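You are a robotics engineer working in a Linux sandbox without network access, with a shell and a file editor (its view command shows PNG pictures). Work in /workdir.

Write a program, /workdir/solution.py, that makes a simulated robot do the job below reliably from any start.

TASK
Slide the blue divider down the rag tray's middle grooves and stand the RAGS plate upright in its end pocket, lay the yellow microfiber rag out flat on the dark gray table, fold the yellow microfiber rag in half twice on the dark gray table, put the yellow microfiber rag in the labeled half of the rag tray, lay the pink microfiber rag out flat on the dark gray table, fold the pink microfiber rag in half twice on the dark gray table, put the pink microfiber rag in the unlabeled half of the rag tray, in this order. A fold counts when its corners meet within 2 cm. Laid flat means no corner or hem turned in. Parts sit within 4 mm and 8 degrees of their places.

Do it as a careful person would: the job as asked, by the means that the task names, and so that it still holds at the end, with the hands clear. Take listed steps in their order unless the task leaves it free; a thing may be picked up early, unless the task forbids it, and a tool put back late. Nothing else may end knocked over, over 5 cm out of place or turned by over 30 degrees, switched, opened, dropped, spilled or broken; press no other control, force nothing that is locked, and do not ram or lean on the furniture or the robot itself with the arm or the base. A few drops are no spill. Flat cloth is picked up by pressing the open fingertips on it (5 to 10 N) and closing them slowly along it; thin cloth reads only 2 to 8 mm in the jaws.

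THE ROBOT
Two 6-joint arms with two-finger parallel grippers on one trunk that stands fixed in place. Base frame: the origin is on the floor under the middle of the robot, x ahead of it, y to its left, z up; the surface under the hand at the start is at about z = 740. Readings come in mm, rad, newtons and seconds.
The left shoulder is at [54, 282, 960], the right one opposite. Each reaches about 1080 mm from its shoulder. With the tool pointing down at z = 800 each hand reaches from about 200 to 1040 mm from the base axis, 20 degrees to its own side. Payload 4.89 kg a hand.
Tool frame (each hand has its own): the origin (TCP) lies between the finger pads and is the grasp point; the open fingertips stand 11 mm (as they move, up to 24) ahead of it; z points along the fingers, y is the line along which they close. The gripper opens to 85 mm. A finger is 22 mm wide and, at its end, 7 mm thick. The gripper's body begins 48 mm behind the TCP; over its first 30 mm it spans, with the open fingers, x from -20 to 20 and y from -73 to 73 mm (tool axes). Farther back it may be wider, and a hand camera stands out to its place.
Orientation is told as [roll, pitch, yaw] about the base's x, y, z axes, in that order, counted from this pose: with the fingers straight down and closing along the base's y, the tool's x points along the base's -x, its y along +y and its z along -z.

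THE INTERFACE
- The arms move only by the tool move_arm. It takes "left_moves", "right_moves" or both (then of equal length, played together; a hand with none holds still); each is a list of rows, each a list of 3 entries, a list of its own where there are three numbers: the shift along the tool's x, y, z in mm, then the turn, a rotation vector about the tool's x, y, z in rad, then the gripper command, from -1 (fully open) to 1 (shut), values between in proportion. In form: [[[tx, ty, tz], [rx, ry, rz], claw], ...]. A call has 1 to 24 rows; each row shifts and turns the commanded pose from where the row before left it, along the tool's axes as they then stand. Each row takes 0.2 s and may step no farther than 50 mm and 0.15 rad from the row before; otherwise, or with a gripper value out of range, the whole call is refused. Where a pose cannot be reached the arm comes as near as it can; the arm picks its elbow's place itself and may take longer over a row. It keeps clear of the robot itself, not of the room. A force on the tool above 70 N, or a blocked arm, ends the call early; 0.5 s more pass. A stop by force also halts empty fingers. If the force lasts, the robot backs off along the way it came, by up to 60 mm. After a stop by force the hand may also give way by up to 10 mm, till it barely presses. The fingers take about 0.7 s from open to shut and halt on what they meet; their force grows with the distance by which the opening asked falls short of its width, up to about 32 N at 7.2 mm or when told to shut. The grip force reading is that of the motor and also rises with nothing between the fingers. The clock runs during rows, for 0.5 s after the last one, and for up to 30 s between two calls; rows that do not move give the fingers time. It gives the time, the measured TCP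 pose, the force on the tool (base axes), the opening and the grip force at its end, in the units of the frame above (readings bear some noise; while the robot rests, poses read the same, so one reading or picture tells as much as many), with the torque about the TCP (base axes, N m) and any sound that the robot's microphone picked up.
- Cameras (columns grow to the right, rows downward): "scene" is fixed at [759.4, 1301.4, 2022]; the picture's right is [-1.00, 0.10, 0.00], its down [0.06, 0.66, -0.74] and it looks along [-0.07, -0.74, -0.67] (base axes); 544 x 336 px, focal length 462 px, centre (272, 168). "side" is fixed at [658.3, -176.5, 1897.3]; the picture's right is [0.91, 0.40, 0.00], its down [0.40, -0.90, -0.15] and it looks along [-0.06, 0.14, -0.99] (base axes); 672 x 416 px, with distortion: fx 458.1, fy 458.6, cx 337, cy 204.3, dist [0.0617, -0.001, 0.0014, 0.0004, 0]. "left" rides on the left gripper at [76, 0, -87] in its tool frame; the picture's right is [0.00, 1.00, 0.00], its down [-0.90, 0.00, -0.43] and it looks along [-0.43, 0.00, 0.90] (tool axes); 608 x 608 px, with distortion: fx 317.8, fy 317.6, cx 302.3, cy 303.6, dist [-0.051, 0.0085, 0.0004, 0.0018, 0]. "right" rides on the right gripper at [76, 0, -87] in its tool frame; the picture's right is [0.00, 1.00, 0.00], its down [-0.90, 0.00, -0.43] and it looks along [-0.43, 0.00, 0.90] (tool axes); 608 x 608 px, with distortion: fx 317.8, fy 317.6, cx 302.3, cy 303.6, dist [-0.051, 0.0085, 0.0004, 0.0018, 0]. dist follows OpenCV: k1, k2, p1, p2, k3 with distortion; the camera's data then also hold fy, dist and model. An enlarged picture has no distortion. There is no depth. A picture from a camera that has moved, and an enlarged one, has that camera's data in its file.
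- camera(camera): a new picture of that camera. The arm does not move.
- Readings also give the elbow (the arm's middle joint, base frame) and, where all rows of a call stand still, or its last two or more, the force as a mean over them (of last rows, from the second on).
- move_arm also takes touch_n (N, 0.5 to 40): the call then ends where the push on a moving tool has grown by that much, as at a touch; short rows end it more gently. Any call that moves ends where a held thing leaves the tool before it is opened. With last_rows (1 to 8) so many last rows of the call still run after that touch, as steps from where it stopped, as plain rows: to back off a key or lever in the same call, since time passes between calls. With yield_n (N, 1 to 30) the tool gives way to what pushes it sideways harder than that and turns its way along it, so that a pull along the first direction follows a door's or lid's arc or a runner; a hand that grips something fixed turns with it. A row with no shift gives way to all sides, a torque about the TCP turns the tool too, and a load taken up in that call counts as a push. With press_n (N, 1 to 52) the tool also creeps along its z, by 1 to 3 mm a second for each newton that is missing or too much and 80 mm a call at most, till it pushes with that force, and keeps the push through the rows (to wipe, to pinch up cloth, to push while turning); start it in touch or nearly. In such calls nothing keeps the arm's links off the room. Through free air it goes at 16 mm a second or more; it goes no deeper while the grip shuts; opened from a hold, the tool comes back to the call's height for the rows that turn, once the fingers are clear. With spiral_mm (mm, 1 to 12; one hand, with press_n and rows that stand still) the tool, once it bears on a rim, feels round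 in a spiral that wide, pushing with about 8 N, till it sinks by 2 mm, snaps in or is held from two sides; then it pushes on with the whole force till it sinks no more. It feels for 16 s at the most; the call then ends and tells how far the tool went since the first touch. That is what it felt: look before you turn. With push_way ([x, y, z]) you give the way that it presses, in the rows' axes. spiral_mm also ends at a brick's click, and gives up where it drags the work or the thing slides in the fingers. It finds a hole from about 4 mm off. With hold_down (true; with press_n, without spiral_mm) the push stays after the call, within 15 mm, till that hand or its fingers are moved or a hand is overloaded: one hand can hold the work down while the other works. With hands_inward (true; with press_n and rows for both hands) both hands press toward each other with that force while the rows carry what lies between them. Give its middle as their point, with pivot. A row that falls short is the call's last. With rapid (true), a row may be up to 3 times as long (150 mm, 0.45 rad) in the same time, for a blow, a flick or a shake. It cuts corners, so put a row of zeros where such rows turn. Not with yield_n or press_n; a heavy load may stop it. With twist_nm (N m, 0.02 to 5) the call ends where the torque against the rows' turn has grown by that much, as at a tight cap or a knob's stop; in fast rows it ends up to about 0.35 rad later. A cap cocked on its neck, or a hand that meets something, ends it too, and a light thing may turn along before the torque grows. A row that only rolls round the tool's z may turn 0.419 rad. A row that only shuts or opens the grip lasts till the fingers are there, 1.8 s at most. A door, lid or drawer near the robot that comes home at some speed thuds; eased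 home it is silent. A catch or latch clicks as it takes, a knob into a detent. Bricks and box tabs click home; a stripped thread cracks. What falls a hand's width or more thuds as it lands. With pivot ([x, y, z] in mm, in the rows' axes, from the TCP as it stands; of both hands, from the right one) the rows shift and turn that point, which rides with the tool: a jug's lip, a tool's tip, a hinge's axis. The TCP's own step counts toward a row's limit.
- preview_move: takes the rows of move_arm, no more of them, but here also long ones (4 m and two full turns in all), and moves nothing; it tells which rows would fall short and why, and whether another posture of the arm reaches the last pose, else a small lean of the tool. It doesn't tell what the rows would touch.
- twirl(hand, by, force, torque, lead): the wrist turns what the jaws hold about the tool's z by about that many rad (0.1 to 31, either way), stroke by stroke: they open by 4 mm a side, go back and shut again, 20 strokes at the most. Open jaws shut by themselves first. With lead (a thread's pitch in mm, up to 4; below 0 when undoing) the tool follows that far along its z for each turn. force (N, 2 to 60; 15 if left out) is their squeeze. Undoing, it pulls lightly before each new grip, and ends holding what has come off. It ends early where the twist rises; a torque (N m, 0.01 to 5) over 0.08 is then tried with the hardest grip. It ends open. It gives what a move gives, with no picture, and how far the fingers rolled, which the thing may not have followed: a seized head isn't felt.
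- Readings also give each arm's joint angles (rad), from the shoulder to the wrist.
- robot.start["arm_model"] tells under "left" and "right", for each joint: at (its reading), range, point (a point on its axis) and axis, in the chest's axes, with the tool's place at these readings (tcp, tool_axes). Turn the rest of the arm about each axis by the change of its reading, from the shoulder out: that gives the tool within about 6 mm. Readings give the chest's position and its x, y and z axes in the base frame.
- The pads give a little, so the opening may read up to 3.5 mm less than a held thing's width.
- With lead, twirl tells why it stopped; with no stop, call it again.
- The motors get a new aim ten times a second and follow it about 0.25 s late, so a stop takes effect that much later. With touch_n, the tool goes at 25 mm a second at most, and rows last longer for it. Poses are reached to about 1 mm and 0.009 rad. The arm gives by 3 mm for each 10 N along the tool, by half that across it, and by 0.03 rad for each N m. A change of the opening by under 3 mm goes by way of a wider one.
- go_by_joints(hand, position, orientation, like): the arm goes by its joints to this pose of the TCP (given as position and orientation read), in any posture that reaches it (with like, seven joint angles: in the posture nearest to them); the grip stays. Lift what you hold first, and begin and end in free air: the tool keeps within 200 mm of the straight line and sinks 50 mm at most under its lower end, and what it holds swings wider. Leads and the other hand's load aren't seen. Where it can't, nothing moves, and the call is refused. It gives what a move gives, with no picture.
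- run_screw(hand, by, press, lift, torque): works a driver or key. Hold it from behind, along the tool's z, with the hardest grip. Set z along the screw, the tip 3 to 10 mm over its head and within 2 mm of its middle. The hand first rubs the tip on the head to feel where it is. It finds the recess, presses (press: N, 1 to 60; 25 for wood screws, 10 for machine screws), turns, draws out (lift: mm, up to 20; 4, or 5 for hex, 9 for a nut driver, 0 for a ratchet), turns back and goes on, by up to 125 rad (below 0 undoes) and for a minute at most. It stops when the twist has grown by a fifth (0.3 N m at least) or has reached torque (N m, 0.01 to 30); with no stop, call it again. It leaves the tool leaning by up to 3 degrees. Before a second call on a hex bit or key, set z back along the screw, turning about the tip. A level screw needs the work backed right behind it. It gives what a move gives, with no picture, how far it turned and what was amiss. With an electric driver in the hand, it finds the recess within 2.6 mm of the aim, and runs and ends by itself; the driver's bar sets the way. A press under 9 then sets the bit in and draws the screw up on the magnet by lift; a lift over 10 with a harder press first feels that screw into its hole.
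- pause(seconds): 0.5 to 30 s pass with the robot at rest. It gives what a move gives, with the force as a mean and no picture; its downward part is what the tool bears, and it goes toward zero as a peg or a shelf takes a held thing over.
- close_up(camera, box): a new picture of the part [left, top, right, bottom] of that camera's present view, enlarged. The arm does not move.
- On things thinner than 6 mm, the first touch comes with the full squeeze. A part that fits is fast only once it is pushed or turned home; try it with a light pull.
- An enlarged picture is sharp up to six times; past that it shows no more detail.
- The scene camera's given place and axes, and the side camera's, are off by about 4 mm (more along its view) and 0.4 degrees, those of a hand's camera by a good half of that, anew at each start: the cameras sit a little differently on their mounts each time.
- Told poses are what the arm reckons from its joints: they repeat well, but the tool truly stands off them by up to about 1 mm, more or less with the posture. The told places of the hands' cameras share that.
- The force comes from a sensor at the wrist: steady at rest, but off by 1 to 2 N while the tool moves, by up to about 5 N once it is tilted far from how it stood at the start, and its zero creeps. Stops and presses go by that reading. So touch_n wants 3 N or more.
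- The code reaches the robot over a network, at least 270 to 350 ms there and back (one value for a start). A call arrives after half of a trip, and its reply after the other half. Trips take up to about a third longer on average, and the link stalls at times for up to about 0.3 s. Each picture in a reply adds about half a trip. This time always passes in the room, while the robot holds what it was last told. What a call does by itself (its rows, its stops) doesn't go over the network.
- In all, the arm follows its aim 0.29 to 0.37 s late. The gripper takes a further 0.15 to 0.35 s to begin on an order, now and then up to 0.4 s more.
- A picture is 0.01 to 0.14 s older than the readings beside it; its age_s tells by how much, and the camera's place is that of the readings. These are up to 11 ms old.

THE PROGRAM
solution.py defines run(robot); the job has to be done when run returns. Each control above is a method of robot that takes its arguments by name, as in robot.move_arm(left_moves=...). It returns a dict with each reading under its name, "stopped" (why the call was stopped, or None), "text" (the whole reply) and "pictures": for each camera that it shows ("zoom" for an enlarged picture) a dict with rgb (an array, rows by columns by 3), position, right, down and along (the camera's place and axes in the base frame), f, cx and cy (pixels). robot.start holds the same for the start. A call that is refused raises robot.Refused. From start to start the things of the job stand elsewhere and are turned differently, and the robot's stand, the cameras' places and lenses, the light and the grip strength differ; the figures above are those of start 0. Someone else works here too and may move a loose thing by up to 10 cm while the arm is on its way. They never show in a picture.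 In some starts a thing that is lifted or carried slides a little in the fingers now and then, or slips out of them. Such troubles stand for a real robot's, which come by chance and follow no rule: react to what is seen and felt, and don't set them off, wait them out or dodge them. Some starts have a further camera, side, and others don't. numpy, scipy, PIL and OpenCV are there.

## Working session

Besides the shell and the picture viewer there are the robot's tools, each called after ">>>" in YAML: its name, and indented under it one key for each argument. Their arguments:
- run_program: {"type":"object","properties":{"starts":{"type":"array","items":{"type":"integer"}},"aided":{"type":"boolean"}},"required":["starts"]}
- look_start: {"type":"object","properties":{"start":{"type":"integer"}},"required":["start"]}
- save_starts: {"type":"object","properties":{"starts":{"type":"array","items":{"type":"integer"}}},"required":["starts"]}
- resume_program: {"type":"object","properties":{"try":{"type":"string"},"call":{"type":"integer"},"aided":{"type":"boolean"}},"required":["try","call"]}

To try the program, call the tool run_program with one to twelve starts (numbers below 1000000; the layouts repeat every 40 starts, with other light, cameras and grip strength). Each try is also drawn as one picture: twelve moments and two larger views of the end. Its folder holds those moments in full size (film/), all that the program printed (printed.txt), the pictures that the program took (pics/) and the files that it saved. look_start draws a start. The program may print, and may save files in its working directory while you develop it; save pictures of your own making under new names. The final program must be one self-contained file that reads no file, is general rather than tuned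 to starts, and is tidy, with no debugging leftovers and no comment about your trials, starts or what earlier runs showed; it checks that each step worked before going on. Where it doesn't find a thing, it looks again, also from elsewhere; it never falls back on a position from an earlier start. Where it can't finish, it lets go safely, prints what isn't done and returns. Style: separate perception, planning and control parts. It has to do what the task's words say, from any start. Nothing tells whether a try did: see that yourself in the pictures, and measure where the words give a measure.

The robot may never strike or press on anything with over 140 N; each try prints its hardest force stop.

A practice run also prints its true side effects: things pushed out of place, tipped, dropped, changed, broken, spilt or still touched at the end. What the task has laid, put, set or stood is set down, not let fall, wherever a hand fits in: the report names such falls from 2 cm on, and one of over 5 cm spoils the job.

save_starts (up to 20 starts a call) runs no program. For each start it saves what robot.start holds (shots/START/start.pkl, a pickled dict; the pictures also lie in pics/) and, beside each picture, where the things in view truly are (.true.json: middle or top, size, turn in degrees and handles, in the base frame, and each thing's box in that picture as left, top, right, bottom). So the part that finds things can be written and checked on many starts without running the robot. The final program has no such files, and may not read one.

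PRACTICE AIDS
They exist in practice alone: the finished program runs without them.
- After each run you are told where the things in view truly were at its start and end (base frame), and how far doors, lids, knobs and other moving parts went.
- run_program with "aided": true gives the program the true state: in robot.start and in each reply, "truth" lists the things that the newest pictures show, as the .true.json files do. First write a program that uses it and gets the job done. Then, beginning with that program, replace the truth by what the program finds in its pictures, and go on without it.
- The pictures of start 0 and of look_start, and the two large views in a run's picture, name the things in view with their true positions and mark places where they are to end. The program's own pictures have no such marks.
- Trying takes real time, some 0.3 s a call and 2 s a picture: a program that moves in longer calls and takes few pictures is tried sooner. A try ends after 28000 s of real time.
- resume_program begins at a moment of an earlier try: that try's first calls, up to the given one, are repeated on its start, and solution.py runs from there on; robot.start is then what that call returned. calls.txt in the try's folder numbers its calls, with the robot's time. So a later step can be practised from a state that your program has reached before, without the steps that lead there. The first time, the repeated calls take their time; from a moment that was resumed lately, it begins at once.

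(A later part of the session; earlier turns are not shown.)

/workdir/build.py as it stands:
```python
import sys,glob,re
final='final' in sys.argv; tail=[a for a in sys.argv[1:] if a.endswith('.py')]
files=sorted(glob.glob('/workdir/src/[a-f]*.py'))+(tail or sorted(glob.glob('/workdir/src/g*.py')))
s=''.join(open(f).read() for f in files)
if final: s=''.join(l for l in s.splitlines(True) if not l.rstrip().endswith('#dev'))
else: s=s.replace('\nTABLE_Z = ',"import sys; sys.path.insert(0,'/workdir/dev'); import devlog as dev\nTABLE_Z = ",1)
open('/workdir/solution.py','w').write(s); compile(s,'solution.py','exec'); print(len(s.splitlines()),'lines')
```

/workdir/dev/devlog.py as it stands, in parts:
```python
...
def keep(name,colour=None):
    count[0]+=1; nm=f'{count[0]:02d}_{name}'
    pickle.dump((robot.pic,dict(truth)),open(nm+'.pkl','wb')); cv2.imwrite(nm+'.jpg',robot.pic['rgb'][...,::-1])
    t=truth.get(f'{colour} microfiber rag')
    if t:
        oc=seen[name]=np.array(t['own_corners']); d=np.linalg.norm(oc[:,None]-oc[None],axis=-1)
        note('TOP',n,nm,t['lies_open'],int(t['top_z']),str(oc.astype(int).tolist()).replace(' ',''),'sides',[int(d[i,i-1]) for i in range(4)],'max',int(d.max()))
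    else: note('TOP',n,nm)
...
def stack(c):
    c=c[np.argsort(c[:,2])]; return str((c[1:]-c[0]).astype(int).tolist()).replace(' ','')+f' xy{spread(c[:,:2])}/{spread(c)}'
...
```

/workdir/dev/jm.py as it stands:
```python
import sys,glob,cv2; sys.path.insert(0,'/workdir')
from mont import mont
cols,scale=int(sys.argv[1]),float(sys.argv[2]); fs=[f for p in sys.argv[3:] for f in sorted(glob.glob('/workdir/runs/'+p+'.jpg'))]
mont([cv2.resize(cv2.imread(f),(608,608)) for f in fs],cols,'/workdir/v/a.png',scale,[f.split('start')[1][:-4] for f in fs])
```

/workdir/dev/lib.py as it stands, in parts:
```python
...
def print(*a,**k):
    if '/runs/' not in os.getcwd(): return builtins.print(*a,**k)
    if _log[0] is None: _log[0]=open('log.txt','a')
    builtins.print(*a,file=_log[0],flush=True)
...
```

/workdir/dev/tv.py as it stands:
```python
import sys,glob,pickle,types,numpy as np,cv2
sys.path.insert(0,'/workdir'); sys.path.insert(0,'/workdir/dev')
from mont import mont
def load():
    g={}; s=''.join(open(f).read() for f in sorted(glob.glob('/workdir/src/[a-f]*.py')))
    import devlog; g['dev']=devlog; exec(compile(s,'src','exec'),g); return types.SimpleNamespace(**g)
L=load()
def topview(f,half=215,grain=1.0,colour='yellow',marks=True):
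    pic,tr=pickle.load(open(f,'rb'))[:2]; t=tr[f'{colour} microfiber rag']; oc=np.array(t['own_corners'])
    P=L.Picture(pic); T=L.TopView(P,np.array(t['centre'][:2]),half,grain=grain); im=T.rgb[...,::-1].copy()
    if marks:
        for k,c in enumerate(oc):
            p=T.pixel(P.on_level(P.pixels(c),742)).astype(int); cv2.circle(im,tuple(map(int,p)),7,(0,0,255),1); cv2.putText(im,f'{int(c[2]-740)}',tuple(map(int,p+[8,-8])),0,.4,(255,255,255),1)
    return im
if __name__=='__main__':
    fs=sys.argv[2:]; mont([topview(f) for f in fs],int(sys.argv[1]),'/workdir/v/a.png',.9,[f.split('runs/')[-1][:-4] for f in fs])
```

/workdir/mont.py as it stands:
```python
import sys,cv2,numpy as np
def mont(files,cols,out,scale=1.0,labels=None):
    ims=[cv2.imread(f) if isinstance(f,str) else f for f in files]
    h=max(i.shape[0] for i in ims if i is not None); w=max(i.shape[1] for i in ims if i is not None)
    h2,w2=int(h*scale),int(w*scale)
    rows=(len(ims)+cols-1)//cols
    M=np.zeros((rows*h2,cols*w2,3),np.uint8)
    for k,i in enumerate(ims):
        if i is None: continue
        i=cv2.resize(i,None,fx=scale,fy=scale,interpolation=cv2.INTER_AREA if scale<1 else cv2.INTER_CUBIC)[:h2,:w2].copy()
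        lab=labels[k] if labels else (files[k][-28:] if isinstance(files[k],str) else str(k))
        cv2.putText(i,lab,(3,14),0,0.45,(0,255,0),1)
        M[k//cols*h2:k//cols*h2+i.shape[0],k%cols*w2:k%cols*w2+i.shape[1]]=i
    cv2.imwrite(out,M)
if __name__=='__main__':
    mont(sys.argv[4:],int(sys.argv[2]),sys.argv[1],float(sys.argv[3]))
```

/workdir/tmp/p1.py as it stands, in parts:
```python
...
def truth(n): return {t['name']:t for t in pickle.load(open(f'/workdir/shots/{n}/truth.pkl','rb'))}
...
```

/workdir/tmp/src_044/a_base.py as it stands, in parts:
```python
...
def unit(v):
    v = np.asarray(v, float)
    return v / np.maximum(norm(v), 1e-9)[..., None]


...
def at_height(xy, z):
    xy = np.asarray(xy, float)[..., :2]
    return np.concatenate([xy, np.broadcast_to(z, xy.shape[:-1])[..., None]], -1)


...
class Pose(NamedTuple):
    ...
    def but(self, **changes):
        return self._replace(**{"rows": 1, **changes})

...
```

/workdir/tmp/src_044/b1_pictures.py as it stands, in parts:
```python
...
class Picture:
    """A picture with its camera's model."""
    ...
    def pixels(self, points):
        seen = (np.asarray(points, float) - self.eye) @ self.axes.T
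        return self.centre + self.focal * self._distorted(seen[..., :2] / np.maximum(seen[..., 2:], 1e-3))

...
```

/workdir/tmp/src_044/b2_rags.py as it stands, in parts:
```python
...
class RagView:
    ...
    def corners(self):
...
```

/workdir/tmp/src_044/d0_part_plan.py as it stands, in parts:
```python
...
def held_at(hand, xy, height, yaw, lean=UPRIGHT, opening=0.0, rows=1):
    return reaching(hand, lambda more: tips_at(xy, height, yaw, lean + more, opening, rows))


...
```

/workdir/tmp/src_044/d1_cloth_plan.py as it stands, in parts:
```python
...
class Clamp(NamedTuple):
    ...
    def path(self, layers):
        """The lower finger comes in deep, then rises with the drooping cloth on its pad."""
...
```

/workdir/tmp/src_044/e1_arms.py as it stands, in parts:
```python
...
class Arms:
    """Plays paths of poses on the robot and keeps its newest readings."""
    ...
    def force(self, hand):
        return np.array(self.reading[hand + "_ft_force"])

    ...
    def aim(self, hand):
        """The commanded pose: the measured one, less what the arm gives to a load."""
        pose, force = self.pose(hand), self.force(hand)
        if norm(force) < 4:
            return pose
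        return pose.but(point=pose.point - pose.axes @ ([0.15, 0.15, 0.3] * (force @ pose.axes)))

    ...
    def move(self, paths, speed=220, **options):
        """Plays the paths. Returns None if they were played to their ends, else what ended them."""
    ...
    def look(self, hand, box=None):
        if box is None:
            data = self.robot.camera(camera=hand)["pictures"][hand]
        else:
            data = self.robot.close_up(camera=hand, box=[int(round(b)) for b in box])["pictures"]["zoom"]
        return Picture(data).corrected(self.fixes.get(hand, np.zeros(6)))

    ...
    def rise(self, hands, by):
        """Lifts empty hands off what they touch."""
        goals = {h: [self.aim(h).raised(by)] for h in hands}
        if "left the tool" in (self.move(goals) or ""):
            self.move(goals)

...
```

View /workdir/v/a.png

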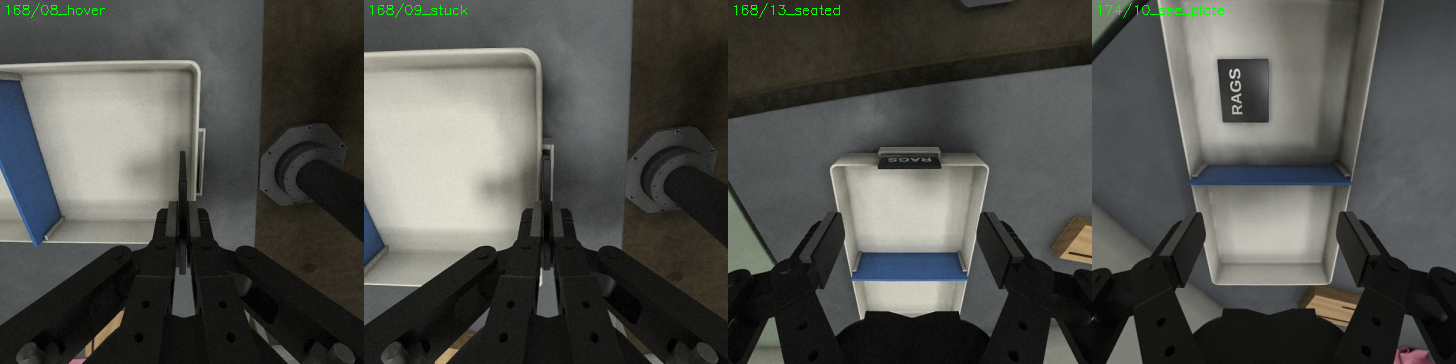

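```bash
cd /workdir && cat dev/res.sh; bash dev/res.sh 1100 | sed 's/free [^;]*;//g; s/\(divider\|plate\) [^;]*;//g' | cut -c1-700; grep -h "TOP.*tray_" runs/044_start*/log.txt | cut -c1-130
```

```text
#!/bin/bash
sort -s -k1,1 /workdir/tmp/results.txt | sed 's/^[0-9]*_start//; s/np.float64//g; s/array//g' | awk '{k=$1; $1=""; if(k!=p){printf "\n%s:",k; p=k}; printf "%s;",$0}' | cut -c1-${1:-600}; echo

160:     Y flat [ 4 21 16 1] 307;  F1 [[-6,6,3],[5,-1,6]]; rise -0.0 -0.4;  F2 [[-4,5,7],[-5,7,8],[-5,11,15]] xy12/19 right; TRAY xy12/20 84 [-6. 1.]; P flat [ 1 1 2 31] 589;  F1 [[-5,8,1],[-1,2,2]]; rise 0.4 -1.0;  F2 [[-2,3,1],[-8,7,2],[-9,5,3]] xy10/10 right; TRAY xy9/10 84 [-6. -1.]; end 790.6;
163: RETRY install the  RETRY install the  RETRY install the  RETRY install the  RETRY install the  RETRY install the  TROUBLE the  end 148.1;
165:     Y flat [1 3 1 9] 335;  F1 [[2,6,2],[5,-2,4]]; rise 7.0 5.2;  F2 [[0,-1,2],[-2,4,3],[0,9,7]] xy10/11 right; TRAY xy10/11 80 [-5. -2.]; P flat [ 1 1 1 12] 625;  F1 [[-1,10,1],[-7,4,9]]; rise 2.1 6.1;  F2 [[10,7,4],[4,5,4],[2,0,4]] xy12/12 left; TRAY xy15/15 78 [-2. -1.]; end 834.6;
166:     Y flat [3 1 1 3] 252;  F1 [[-1,8,3],[1,-4,2]]; rise 3.5 0.0;  F2 [[-4,8,1],[-1,2,1],[-5,9,4]] xy10/11 right; TRAY xy10/11 82 [-4. -4.]; P flat [1 1 1 1] 525;  F1 [[-4,10,2],[-2,-4,9]]; rise 0.4 11.0;  F2 [[1,6,2],[3,-1,2],[6,8,4]] xy10/10 left; TRAY xy14/15 82 [-2. 3.]; end 729.1;
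167:     Y flat [ 1 17 14 1] 240;  F1 [[10,-5,1],[4,-11,20]]; rise 0.6 28.6;  F2 [[-7,-4,3],[-7,-9,5],[-2,-1,5]] xy11/12 left; TRAY xy13/21 82 [ 5. -0.]; P flat [1 1 1 1] 503;  F1 [[0,6,2],[0,1,2]]; rise 3.0 -0.6;  F2 [[1,-2,1],[4,-6,3],[4,-7,5]] xy8/9 right; TRAY xy9/9 79 [1. 2.]; end 672.5;
168:    RETRY install the    Y flat [1 1 1 1] 257;  F1 [[1,1,2],[3,-7,2]]; rise 0.7 1.9;  F2 [[-3,3,2],[-1,-1,4],[-2,-3,5]] xy6/6 left; TRAY xy7/8 82 [ 0. -0.]; P flat [1 1 1 1] 544;  F1 [[5,6,2],[-5,-14,3]]; rise 1.4 1.9;  F2 [[-1,-1,1],[-1,-2,3],[2,-9,5]] xy9/10 left; TRAY xy10/11 85 [-0. 6.]; end 724.2;
170:     Y flat [1 1 1 2] 308;  F1 [[3,2,2],[1,-4,2]]; rise 2.9 -1.0;  F2 [[1,1,2],[5,0,4],[4,2,5]] xy5/6 right; TRAY xy6/7 82 [1. 5.]; P flat [1 1 5 1] 573;  F1 [[-2,3,2],[-1,2,2]]; rise -0.2 0.1;  F2 [[2,-4,2],[2,-2,3],[4,-1,5]] xy4/6 left; TRAY xy7/8 84 [ 3. -1.]; end 757.0;
171:     Y flat [2 1 1 1] 224;  F1 [[2,1,2],[4,-2,2]]; rise 0.5 1.0;  F2 [[0,3,2],[1,4,4],[1,4,5]] xy4/6 left; TRAY xy5/6 78 [-1. 2.]; P flat [ 1 19 1 1] 585;  F1 [[3,3,4],[4,0,2]]; rise 2.6 3.0;  F2 [[2,2,1],[-3,5,2],[0,4,7]] xy5/8 left; TRAY xy5/10 77 [-0. 0.]; end 795.4;
172:     Y flat [15 1 5 2] 302;  F1 [[1,13,7],[-1,-7,17]]; rise 4.8 18.5;  F2 [[2,0,4],[0,2,5],[5,-1,11]] xy5/12 left; TRAY xy10/15 80 [3. 2.]; P flat [1 1 1 1] 600;  F1 [[25,23,1],[1,1,1]]; rise 7.6 1.4;  F2 [[-3,-4,2],[-1,-3,4],[-1,-3,5]] xy5/5 right; TRAY xy6/6 82 [-2. -2.]; end 802.7;
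173:   RETRY install the    Y flat [ 1 12 1 1] 295;  F1 [[2,0,2],[-1,0,1]]; rise 1.5 2.8;  F2 [[2,-1,2],[-1,0,3],[0,-1,5]] xy3/5 left; TRAY xy4/6 78 [-3. 1.]; P flat [1 1 1 1] 590;  F1 [[-1,6,2],[-1,1,2]]; rise -1.4 0.1;  F2 [[4,0,2],[3,1,3],[7,2,5]] xy7/8 left; TRAY xy11/12 81 [-2. 1.]; end 800.2;
174:    RETRY install the  RETRY install the  RETRY install the  RETRY install the  RETRY install the  RETRY install the  TROUBLE the  end 195.0;
176:     Y flat [1 1 1 5] 204;  F1 [[2,-1,2],[-1,-6,2]]; rise 5.9 1.8;  F2 [[2,0,1],[7,-5,2],[10,-5,3]] xy11/11 right; TRAY xy13/13 78 [ 0. -0.]; RETRY go_on no clear way for the arms; RETRY go_on no clear way for the arms; RETRY go_on no clear way for the arms; RETRY go_on no clear way for the arms; TROUBLE no clear way for the arms; end 395.5;

TOP 160 33_tray_Y 0.27 764 [[526,-419,745],[524,-414,754],[523,-411,755],[526,-407,761]] sides [20, 10, 3, 7] max 20
TOP 160 55_tray_P 0.26 762 [[550,-225,750],[553,-232,746],[551,-229,747],[549,-223,748]] sides [3, 8, 3, 6] max 10
TOP 165 36_tray_Y 0.26 760 [[480,-578,746],[482,-570,753],[479,-576,750],[478,-580,749]] sides [4, 10, 7, 4] max 11
TOP 165 56_tray_P 0.27 763 [[512,-396,747],[513,-381,751],[512,-388,750],[514,-394,751]] sides [4, 15, 7, 6] max 15
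TOP 166 32_tray_Y 0.27 763 [[675,-575,747],[676,-565,752],[673,-566,748],[673,-573,748]] sides [3, 11, 5, 7] max 11
TOP 166 53_tray_P 0.26 769 [[737,-395,745],[732,-381,750],[732,-386,746],[737,-390,746]] sides [5, 15, 6, 6] max 15
TOP 167 32_tray_Y 0.26 766 [[499,-366,764],[505,-361,745],[492,-364,762],[499,-359,766]] sides [7, 20, 21, 9] max 21
TOP 167 51_tray_P 0.27 759 [[654,-261,749],[653,-253,745],[653,-252,747],[653,-261,747]] sides [2, 9, 2, 9] max 9
TOP 168 33_tray_Y 0.27 762 [[607,-453,750],[602,-454,745],[600,-456,747],[605,-454,749]] sides [2, 7, 3, 5] max 8
TOP 168 52_tray_P 0.27 760 [[782,-475,745],[792,-471,750],[785,-476,748],[783,-477,746]] sides [2, 11, 8, 3] max 11
TOP 170 37_tray_Y 0.27 758 [[687,-444,746],[688,-450,750],[684,-449,748],[686,-444,748]] sides [2, 7, 4, 5] max 7
TOP 170 57_tray_P 0.27 761 [[668,-253,745],[675,-253,750],[669,-255,748],[669,-257,747]] sides [4, 8, 6, 2] max 8
TOP 171 31_tray_Y 0.26 760 [[614,-491,751],[613,-494,746],[611,-496,748],[612,-493,749]] sides [3, 5, 3, 3] max 6
TOP 171 53_tray_P 0.26 758 [[433,-433,746],[432,-434,748],[433,-429,754],[436,-433,745]] sides [3, 2, 7, 10] max 10
TOP 172 36_tray_Y 0.27 759 [[514,-325,751],[514,-324,749],[512,-326,745],[522,-324,757]] sides [10, 2, 4, 15] max 15
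TOP 172 57_tray_P 0.27 761 [[673,-218,754],[668,-217,750],[667,-217,752],[673,-217,752]] sides [2, 6, 2, 6] max 6
TOP 173 37_tray_Y 0.27 759 [[731,-551,746],[730,-551,748],[729,-552,750],[733,-551,752]] sides [6, 2, 2, 4] max 6
TOP 173 57_tray_P 0.26 759 [[570,-455,745],[573,-444,750],[570,-451,748],[569,-454,747]] sides [2, 12, 7, 3] max 12
TOP 176 29_tray_Y 0.27 760 [[599,-330,747],[598,-343,750],[596,-338,748],[599,-331,748]] sides [1, 13, 5, 7] max 13
```

```bash
cd /workdir && python3 - <<'E'
import cv2,sys
sys.path.insert(0,'.'); sys.path.insert(0,'dev')
from tv import *
ims=[]
for f in ['044_start160/33_tray_Y','044_start167/32_tray_Y','044_start172/36_tray_Y','044_start165/56_tray_P']:
    pic,tr=pickle.load(open(f'runs/{f}.pkl','rb')); col='yellow' if f[-1]=='Y' else 'pink'
    P=L.Picture(pic); c=np.array(tr[f'{col} microfiber rag']['own_corners']); p=P.pixels(c.mean(0)).astype(int)
    im=P.rgb[max(0,p[1]-60):p[1]+60,max(0,p[0]-60):p[0]+60,::-1]; ims.append(cv2.resize(im,(360,360),interpolation=cv2.INTER_CUBIC))
cv2.imwrite('v/a.png',np.hstack(ims))
E
grep -n "stow:" runs/044_start167/log.txt runs/044_start160/log.txt | cut -c1-120; sed -n 170,176p runs/044_start167/calls.txt | cut -c1-100
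```

```text
runs/044_start167/log.txt:210:[397.7 #197] stow:1838 n=24 r [630, -273, 1027] F[0.0, 0.6, -0.1] w4.9
runs/044_start167/log.txt:211:[400.3 #198] stow:1838 n=8 r [706, -401, 956] F[0.2, 0.6, -0.1] w4.9
runs/044_start167/log.txt:212:[404.2 #199] stow:1840 n=15 r [537, -367, 784] F[-0.4, 0.8, 0.1] w4.9
runs/044_start167/log.txt:213:[407.4 #200] stow:1841 n=11 r [539, -368, 879] F[-0.2, 0.5, -0.5] w18.1
runs/044_start167/log.txt:346:[656.8 #323] stow:1838 n=24 r [723, -184, 1025] F[-0.3, 0.4, 0.6] w4.3
runs/044_start167/log.txt:347:[659.5 #324] stow:1838 n=9 r [866, -292, 953] F[-0.1, 0.5, 0.7] w4.3
runs/044_start167/log.txt:348:[663.5 #325] stow:1840 n=15 r [693, -260, 785] F[-1.5, 0.8, 0.3] w4.3
runs/044_start167/log.txt:349:[666.6 #326] stow:1841 n=11 r [696, -262, 879] F[-0.2, 0.3, 0.1] w18.4
runs/044_start160/log.txt:238:[466.1 #220] stow:1838 n=24 r [648, -190, 1027] F[-0.8, -0.3, -0.6] w4.0
runs/044_start160/log.txt:239:[468.6 #221] stow:1838 n=7 r [696, -296, 956] F[-0.2, -0.4, -0.6] w4.0
runs/044_start160/log.txt:240:[472.7 #222] stow:1840 n=15 r [555, -396, 784] F[-0.1, -0.4, 0.8] w4.0
runs/044_start160/log.txt:241:[475.9 #223] stow:1841 n=11 r [556, -396, 878] F[-0.4, -0.3, -0.2] w18.5
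runs/044_start160/log.txt:398:[776.2 #370] stow:1838 n=24 r [726, -110, 997] F[-0.5, 0.3, 0.5] w4.0
runs/044_start160/log.txt:399:[777.6 #371] stow:1838 n=2 r [726, -110, 950] F[-0.3, 0.2, -0.1] w4.0
runs/044_start160/log.txt:400:[781.6 #372] stow:1840 n=15 r [586, -208, 785] F[-0.3, -0.6, -0.1] w4.0
runs/044_start160/log.txt:401:[784.7 #373] stow:1841 n=11 r [589, -207, 879] F[-0.8, -0.3, 0.4] w18.5
170 342.2 s camera
171 342.7 s camera
172 345.4 s move_arm
173 348.4 s move_arm
174 351.0 s move_arm
175 351.3 s camera
176 351.8 s close_up
```

View /workdir/v/a.png

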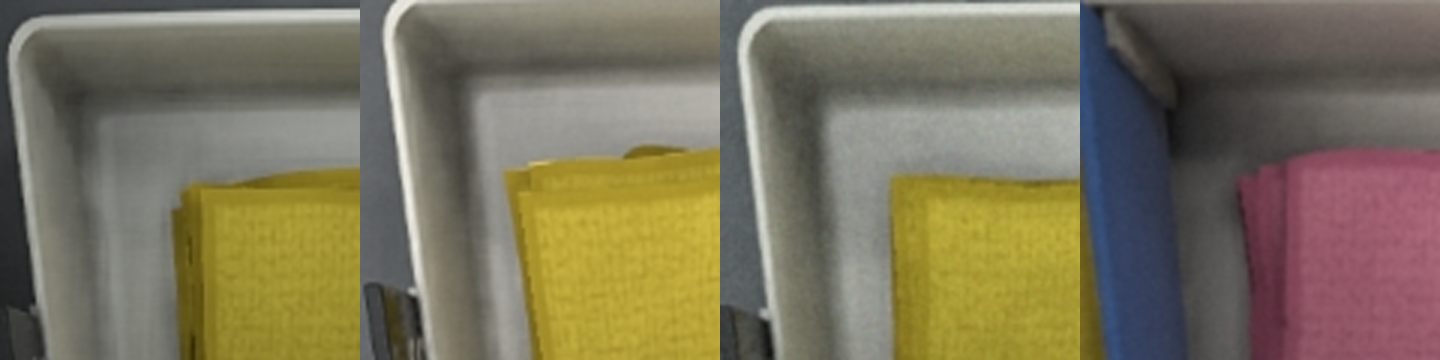

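```bash
cd /workdir && cat > tmp/t_pat.py <<'E'


def run(robot):
    robot = dev.Spy(robot)
    arms = Arms(robot)
    def show(name):
        arms.look("right"); dev.keep(name, "yellow"); c = dev.corners(); print(name, c.astype(int).tolist(), dev.stack(c)); return c
    here = arms.pose("right")
    c = show("before")
    t = dev.truth["yellow microfiber rag"]
    tip = c.mean(0)[:2]; way = unit(tip - np.array(t["centre"][:2]))
    def pose(back, height, slant=-0.3, rows=1):
        return held_at("right", tip - way * back, height, here.yaw, way * slant, 0.0, rows)
    for h0, h1, last in ((17, 13, 10), (14, 10.5, 6)):
        print(arms.move({"right": [pose(60, 60), pose(60, h0), pose(30, h1, rows=3), pose(last, h1, rows=3), pose(last, h1, rows=2)]}, speed=100), arms.force("right"))
        show("pressed")
        arms.move({"right": [pose(last, 35, rows=3), here]}, speed=150)
        show("after")
E
python3 build.py tmp/t_pat.py
```

```text
1899 lines
```

>>> resume_program:
  try: "044_start167"
  call: 200
  aided: true

```text
start 167: the program ran to its end; ended at 423 s after 9 calls; force stops 0; side effects: none; picture: runs/045_start167/film.png
truly, at the start (base frame, mm): rag tray middle [670.0, -326.0, 765.0], turned -56.0 degrees; tray divider middle [763.0, -8.0, 775.0], turned -95.0 degrees; label plate middle [720.0, -4.0, 775.0], turned -95.0 degrees; yellow microfiber rag middle [534.0, 355.0, 759.0], its own corners [[542.0, 440.0, 741.0], [491.0, 356.0, 741.0], [503.0, 211.0, 741.0], [614.0, 416.0, 743.0]], 32% lying open; dark gray table top [650.0, 45.0, 740.0], turned -90.0 degrees; labeled half of the rag tray top [594.0, -377.0, 743.0], turned -56.0 degrees; pink microfiber rag middle [739.0, 392.0, 760.0], its own corners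 [[748.0, 521.0, 741.0], [730.0, 417.0, 741.0], [839.0, 326.0, 767.0], [669.0, 376.0, 741.0]], 28% lying open; unlabeled half of the rag tray top [753.0, -270.0, 743.0], turned -56.0 degrees; divider holder middle [741.0, -6.0, 754.0], turned -95.0 degrees
truly, at the end (base frame, mm): rag tray middle [670.0, -326.0, 765.0], turned -56.0 degrees; tray divider middle [673.0, -323.0, 773.0], turned -56.0 degrees; label plate middle [511.0, -432.0, 781.0], turned -57.0 degrees; yellow microfiber rag middle [586.0, -378.0, 748.0], its own corners [[492.0, -366.0, 754.0], [507.0, -360.0, 745.0], [487.0, -363.0, 749.0], [493.0, -358.0, 754.0]], 27% lying open; dark gray table top [650.0, 45.0, 740.0], turned -90.0 degrees; labeled half of the rag tray top [594.0, -377.0, 743.0], turned -56.0 degrees; pink microfiber rag middle [822.0, 390.0, 753.0], its own corners [[845.0, 524.0, 741.0], [820.0, 416.0, 741.0], [923.0, 324.0, 763.0], [716.0, 344.0, 741.0]], 32% lying open; unlabeled half of the rag tray top [753.0, -270.0, 743.0], turned -56.0 degrees; divider holder middle [741.0, -6.0, 754.0], turned -95.0 degrees
before [[499, -366, 764], [505, -361, 745], [492, -364, 762], [499, -359, 766]] [[-13,-3,17],[-6,-5,19],[-6,2,21]] xy13/21
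None [ 2.  -0.1  1.2]
pressed [[496, -365, 754], [509, -360, 745], [489, -363, 750], [495, -358, 755]] [[-20,-3,5],[-13,-5,9],[-14,2,10]] xy20/20
after [[496, -365, 754], [509, -360, 745], [489, -363, 750], [495, -358, 755]] [[-20,-3,5],[-13,-5,9],[-14,2,10]] xy20/20
None [2.1 0.  0.8]
pressed [[491, -366, 751], [507, -360, 745], [487, -363, 748], [492, -357, 750]] [[-20,-3,3],[-15,3,5],[-16,-6,6]] xy20/20
after [[492, -366, 754], [507, -360, 745], [487, -363, 749], [493, -358, 754]] [[-20,-3,4],[-15,-6,9],[-14,2,9]] xy20/20
```

>>> resume_program:
  try: "044_start160"
  call: 223
  aided: true

```text
start 160: the program ran to its end; ended at 491 s after 9 calls; force stops 0; side effects: none; picture: runs/046_start160/film.png
truly, at the start (base frame, mm): rag tray middle [617.0, -273.0, 765.0], turned -9.0 degrees; tray divider middle [838.0, 7.0, 775.0], turned -99.0 degrees; label plate middle [794.0, 13.0, 775.0], turned -99.0 degrees; yellow microfiber rag middle [556.0, 321.0, 761.0], its own corners [[596.0, 382.0, 741.0], [510.0, 313.0, 748.0], [464.0, 215.0, 741.0], [642.0, 342.0, 744.0]], 31% lying open; dark gray table top [700.0, -5.0, 740.0], turned -90.0 degrees; labeled half of the rag tray top [602.0, -363.0, 743.0], turned -9.0 degrees; pink microfiber rag middle [807.0, 263.0, 764.0], its own corners [[825.0, 380.0, 741.0], [810.0, 277.0, 741.0], [911.0, 203.0, 761.0], [759.0, 257.0, 741.0]], 27% lying open; unlabeled half of the rag tray top [634.0, -174.0, 743.0], turned -9.0 degrees; divider holder middle [816.0, 10.0, 754.0], turned -99.0 degrees
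truly, at the end (base frame, mm): rag tray middle [617.0, -273.0, 765.0], turned -9.0 degrees; tray divider middle [618.0, -267.0, 773.0], turned -9.0 degrees; label plate middle [586.0, -460.0, 781.0], turned -9.0 degrees; yellow microfiber rag middle [602.0, -359.0, 748.0], its own corners [[525.0, -419.0, 745.0], [521.0, -414.0, 750.0], [522.0, -412.0, 752.0], [523.0, -409.0, 758.0]], 27% lying open; dark gray table top [700.0, -5.0, 740.0], turned -90.0 degrees; labeled half of the rag tray top [602.0, -363.0, 743.0], turned -9.0 degrees; pink microfiber rag middle [871.0, 285.0, 755.0], its own corners [[908.0, 400.0, 741.0], [880.0, 298.0, 741.0], [974.0, 210.0, 741.0], [780.0, 259.0, 741.0]], 30% lying open; unlabeled half of the rag tray top [634.0, -173.0, 743.0], turned -9.0 degrees
before [[526, -419, 745], [524, -414, 754], [523, -411, 755], [526, -407, 761]] [[-2,5,9],[-3,8,10],[0,12,16]] xy12/20
None [-0.9  0.1  0.6]
pressed [[526, -419, 745], [524, -415, 753], [523, -411, 754], [525, -408, 757]] [[-2,4,8],[-3,8,9],[-1,11,12]] xy11/16
after [[526, -419, 745], [524, -414, 754], [523, -411, 755], [526, -407, 760]] [[-2,5,9],[-3,8,10],[0,12,15]] xy12/19
None [-0.8  0.   0.7]
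pressed [[525, -419, 745], [521, -415, 746], [522, -412, 748], [523, -410, 751]] [[-4,4,1],[-3,7,3],[-2,9,6]] xy9/11
after [[525, -419, 745], [521, -414, 750], [522, -412, 752], [523, -409, 758]] [[-4,5,5],[-3,7,7],[-2,10,13]] xy10/16
```

```bash
cd /workdir && cat > tmp/t_pat.py <<'E'


def run(robot):
    robot = dev.Spy(robot)
    arms = Arms(robot)
    def show(name):
        arms.look("right"); dev.keep(name, "yellow"); c = dev.corners(); print(name, c.astype(int).tolist(), dev.stack(c), dev.truth["yellow microfiber rag"]["centre"]); return c
    here = arms.pose("right")
    c = show("before")
    t = dev.truth["yellow microfiber rag"]
    tip = c.mean(0)[:2]; way = unit(tip - np.array(t["centre"][:2]))
    def pose(back, height, slant=-0.3, rows=1):
        return held_at("right", tip - way * back, height, here.yaw, way * slant, 0.0, rows)
    for k in range(2):
        b = 70 + 8 * k
        arms.move({"right": [pose(b, 60, 0), pose(b, 13, 0)]})
        arms.move({"right": [pose(b, 13, 0, 4)]}, press_n=5)
        now = arms.aim("right")
        arms.move({"right": [now.but(point=now.point - at_height(way, 0) * 8, rows=2)]}, press_n=5)
        print(arms.force("right"), arms.pose("right").tips)
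        arms.rise(["right"], 40)
        c = show("dragged")
    tip = c.mean(0)[:2]
    for h0, h1, last in ((14, 10.5, 6),):
        print(arms.move({"right": [pose(60, 60), pose(60, h0), pose(30, h1, rows=3), pose(last, h1, rows=3), pose(last, h1, rows=2)]}, speed=100), arms.force("right"))
        show("pressed")
        arms.move({"right": [pose(last, 35, rows=3), here]}, speed=150)
        show("after")
E
python3 build.py tmp/t_pat.py
```

```text
1909 lines
```

>>> resume_program:
  try: "044_start167"
  call: 200
  aided: true

```text
start 167: the program ran to its end; ended at 428 s after 15 calls; force stops 0; side effects: none; picture: runs/047_start167/film.png
truly, at the start (base frame, mm): rag tray middle [670.0, -326.0, 765.0], turned -56.0 degrees; tray divider middle [763.0, -8.0, 775.0], turned -95.0 degrees; label plate middle [720.0, -4.0, 775.0], turned -95.0 degrees; yellow microfiber rag middle [534.0, 355.0, 759.0], its own corners [[542.0, 440.0, 741.0], [491.0, 356.0, 741.0], [503.0, 211.0, 741.0], [614.0, 416.0, 743.0]], 32% lying open; dark gray table top [650.0, 45.0, 740.0], turned -90.0 degrees; labeled half of the rag tray top [594.0, -377.0, 743.0], turned -56.0 degrees; pink microfiber rag middle [739.0, 392.0, 760.0], its own corners [[748.0, 521.0, 741.0], [730.0, 417.0, 741.0], [839.0, 326.0, 767.0], [669.0, 376.0, 741.0]], 28% lying open; unlabeled half of the rag tray top [753.0, -270.0, 743.0], turned -56.0 degrees; divider holder middle [741.0, -6.0, 754.0], turned -95.0 degrees
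truly, at the end (base frame, mm): rag tray middle [670.0, -326.0, 765.0], turned -56.0 degrees; tray divider middle [673.0, -323.0, 773.0], turned -56.0 degrees; label plate middle [511.0, -432.0, 781.0], turned -57.0 degrees; yellow microfiber rag middle [601.0, -380.0, 748.0], its own corners [[508.0, -368.0, 754.0], [508.0, -359.0, 752.0], [503.0, -366.0, 751.0], [508.0, -361.0, 755.0]], 27% lying open; dark gray table top [650.0, 45.0, 740.0], turned -90.0 degrees; labeled half of the rag tray top [594.0, -377.0, 743.0], turned -56.0 degrees; pink microfiber rag middle [822.0, 390.0, 753.0], its own corners [[845.0, 524.0, 741.0], [820.0, 416.0, 741.0], [923.0, 324.0, 763.0], [716.0, 344.0, 741.0]], 32% lying open; unlabeled half of the rag tray top [753.0, -270.0, 743.0], turned -56.0 degrees; divider holder middle [741.0, -6.0, 754.0], turned -95.0 degrees
before [[499, -366, 764], [505, -361, 745], [492, -364, 762], [499, -359, 766]] [[-13,-3,17],[-6,-5,19],[-6,2,21]] xy13/21 [588.0, -378.0, 748.0]
[-1.6  0.4  4.3] [ 575.5 -375.7  746.5]
dragged [[507, -367, 766], [509, -361, 752], [501, -365, 766], [507, -359, 766]] [[-2,-6,14],[-8,-4,14],[-2,2,14]] xy8/16 [595.0, -379.0, 748.0]
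[-1.7  0.7  5.8] [ 582.5 -376.9  746.6]
dragged [[510, -369, 758], [513, -360, 754], [504, -367, 757], [510, -362, 760]] [[-9,-7,3],[-3,-9,4],[-3,-2,6]] xy11/11 [601.0, -380.0, 748.0]
None [1.6 0.3 0.8]
pressed [[507, -368, 751], [506, -358, 750], [503, -366, 750], [507, -360, 751]] [[-3,-8,0],[1,-10,1],[1,-2,1]] xy10/10 [601.0, -380.0, 748.0]
after [[508, -368, 754], [508, -359, 752], [503, -366, 751], [508, -361, 755]] [[5,7,1],[5,-2,3],[5,5,4]] xy9/9 [601.0, -380.0, 748.0]
```

```bash
cd /workdir && ls runs/040_start{83,91,98,124,139}/*drop_*.pkl; python3 - <<'E'
import glob,pickle
for f in sorted(glob.glob('runs/040_start*/*drop_*.pkl')):
    p,t=pickle.load(open(f,'rb')); k='tray divider' if 'divider' in f else 'label plate'
    print(f,[round(x) for x in p['position']],{a:b for a,b in t[k].items() if a in('centre','yaw','tilt','foot_top_z')})
E
python3 dev/jm.py 5 0.5 '040_start83/*drop_*' '040_start91/*drop_*' '040_start98/*drop_*' '040_start124/*drop_*' '040_start139/*drop_*'
```

```text
runs/040_start124/04_drop_wide_divider.pkl
runs/040_start124/05_drop_divider.pkl
runs/040_start124/06_drop_divider.pkl
runs/040_start124/09_drop_wide_plate.pkl
runs/040_start124/10_drop_plate.pkl
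runs/040_start124/11_drop_plate.pkl
runs/040_start139/04_drop_wide_divider.pkl
runs/040_start139/05_drop_divider.pkl
runs/040_start139/06_drop_divider.pkl
runs/040_start139/09_drop_wide_plate.pkl
runs/040_start139/10_drop_plate.pkl
runs/040_start139/11_drop_plate.pkl
runs/040_start83/06_drop_wide_divider.pkl
runs/040_start83/07_drop_divider.pkl
runs/040_start83/08_drop_divider.pkl
runs/040_start83/11_drop_wide_plate.pkl
runs/040_start83/12_drop_plate.pkl
runs/040_start83/13_drop_plate.pkl
runs/040_start91/04_drop_wide_divider.pkl
runs/040_start91/05_drop_divider.pkl
runs/040_start91/06_drop_divider.pkl
runs/040_start91/09_drop_wide_plate.pkl
runs/040_start91/10_drop_plate.pkl
runs/040_start91/11_drop_plate.pkl
runs/040_start98/05_drop_wide_divider.pkl
runs/040_start98/06_drop_divider.pkl
runs/040_start98/07_drop_divider.pkl
runs/040_start98/10_drop_wide_plate.pkl
runs/040_start98/11_drop_plate.pkl
runs/040_start98/12_drop_plate.pkl
runs/040_start124/04_drop_wide_divider.pkl [752, -225, 1126] {'centre': [736.0, -154.0, 769.0], 'yaw': -72.0, 'tilt': 90, 'foot_top_z': [740.0, 798.0]}
runs/040_start124/05_drop_divider.pkl [737, -154, 1046] {'centre': [736.0, -154.0, 769.0], 'yaw': -72.0, 'tilt': 90, 'foot_top_z': [740.0, 798.0]}
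runs/040_start124/06_drop_divider.pkl [736, -154, 1047] {'centre': [736.0, -154.0, 769.0], 'yaw': -72.0, 'tilt': 90, 'foot_top_z': [740.0, 798.0]}
runs/040_start124/09_drop_wide_plate.pkl [829, -277, 1111] {'centre': [882.0, -286.0, 746.0], 'yaw': 83.0, 'tilt': 90, 'foot_top_z': [744.0, 749.0]}
runs/040_start124/10_drop_plate.pkl [882, -286, 1022] {'centre': [882.0, -286.0, 746.0], 'yaw': 83.0, 'tilt': 90, 'foot_top_z': [744.0, 749.0]}
runs/040_start124/11_drop_plate.pkl [868, -288, 1019] {'centre': [882.0, -286.0, 746.0], 'yaw': 83.0, 'tilt': 90, 'foot_top_z': [744.0, 749.0]}
runs/040_start139/04_drop_wide_divider.pkl [683, -231, 1126] {'centre': [765.0, -268.0, 772.0], 'yaw': -71.0, 'tilt': 92, 'foot_top_z': [744.0, 799.0]}
runs/040_start139/05_drop_divider.pkl [765, -268, 1049] {'centre': [765.0, -268.0, 772.0], 'yaw': -71.0, 'tilt': 92, 'foot_top_z': [744.0, 799.0]}
runs/040_start139/06_drop_divider.pkl [766, -268, 1048] {'centre': [765.0, -268.0, 772.0], 'yaw': -71.0, 'tilt': 92, 'foot_top_z': [744.0, 799.0]}
runs/040_start139/09_drop_wide_plate.pkl [638, -149, 1127] {'centre': [608.0, -75.0, 742.0], 'yaw': -89.0, 'tilt': 90, 'foot_top_z': [740.0, 745.0]}
runs/040_start139/10_drop_plate.pkl [609, -75, 1019] {'centre': [608.0, -75.0, 742.0], 'yaw': -89.0, 'tilt': 90, 'foot_top_z': [740.0, 745.0]}
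runs/040_start139/11_drop_plate.pkl [608, -75, 1019] {'centre': [608.0, -75.0, 742.0], 'yaw': -89.0, 'tilt': 90, 'foot_top_z': [740.0, 745.0]}
runs/040_start83/06_drop_wide_divider.pkl [743, -348, 1127] {'centre': [790.0, -405.0, 770.0], 'yaw': -103.0, 'tilt': 92, 'foot_top_z': [744.0, 796.0]}
runs/040_start83/07_drop_divider.pkl [790, -406, 1047] {'centre': [790.0, -405.0, 770.0], 'yaw': -103.0, 'tilt': 92, 'foot_top_z': [744.0, 796.0]}
runs/040_start83/08_drop_divider.pkl [790, -404, 1046] {'centre': [790.0, -405.0, 770.0], 'yaw': -103.0, 'tilt': 92, 'foot_top_z': [744.0, 796.0]}
runs/040_start83/11_drop_wide_plate.pkl [842, -429, 1104] {'centre': [913.0, -425.0, 746.0], 'yaw': 69.0, 'tilt': 90, 'foot_top_z': [744.0, 749.0]}
runs/040_start83/12_drop_plate.pkl [886, -424, 1016] {'centre': [913.0, -425.0, 746.0], 'yaw': 69.0, 'tilt': 90, 'foot_top_z': [744.0, 749.0]}
runs/040_start83/13_drop_plate.pkl [885, -426, 1016] {'centre': [913.0, -425.0, 746.0], 'yaw': 69.0, 'tilt': 90, 'foot_top_z': [744.0, 749.0]}
runs/040_start91/04_drop_wide_divider.pkl [691, -76, 1126] {'centre': [817.0, -80.0, 742.0], 'yaw': -93.0, 'tilt': 90, 'foot_top_z': [740.0, 744.0]}
runs/040_start91/05_drop_divider.pkl [818, -80, 1018] {'centre': [817.0, -80.0, 742.0], 'yaw': -93.0, 'tilt': 90, 'foot_top_z': [740.0, 744.0]}
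runs/040_start91/06_drop_divider.pkl [805, -86, 1015] {'centre': [817.0, -80.0, 742.0], 'yaw': -93.0, 'tilt': 90, 'foot_top_z': [740.0, 744.0]}
runs/040_start91/09_drop_wide_plate.pkl [712, -269, 1126] {'centre': [750.0, -271.0, 769.0], 'yaw': -5.0, 'tilt': 0, 'foot_top_z': [740.0, 798.0]}
runs/040_start91/10_drop_plate.pkl [750, -272, 1046] {'centre': [750.0, -271.0, 769.0], 'yaw': -5.0, 'tilt': 0, 'foot_top_z': [740.0, 798.0]}
runs/040_start91/11_drop_plate.pkl [750, -270, 1044] {'centre': [750.0, -271.0, 769.0], 'yaw': -5.0, 'tilt': 0, 'foot_top_z': [740.0, 798.0]}
runs/040_start98/05_drop_wide_divider.pkl [714, -129, 1126] {'centre': [804.0, -146.0, 742.0], 'yaw': -111.0, 'tilt': 90, 'foot_top_z': [740.0, 744.0]}
runs/040_start98/06_drop_divider.pkl [804, -147, 1018] {'centre': [804.0, -146.0, 742.0], 'yaw': -111.0, 'tilt': 90, 'foot_top_z': [740.0, 744.0]}
runs/040_start98/07_drop_divider.pkl [804, -146, 1019] {'centre': [804.0, -146.0, 742.0], 'yaw': -111.0, 'tilt': 90, 'foot_top_z': [740.0, 744.0]}
runs/040_start98/10_drop_wide_plate.pkl [679, -12, 1127] {'centre': [716.0, -6.0, 769.0], 'yaw': -110.0, 'tilt': 0, 'foot_top_z': [740.0, 798.0]}
runs/040_start98/11_drop_plate.pkl [717, -6, 1045] {'centre': [716.0, -6.0, 769.0], 'yaw': -110.0, 'tilt': 0, 'foot_top_z': [740.0, 798.0]}
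runs/040_start98/12_drop_plate.pkl [715, -6, 1046] {'centre': [716.0, -6.0, 769.0], 'yaw': -110.0, 'tilt': 0, 'foot_top_z': [740.0, 798.0]}
```

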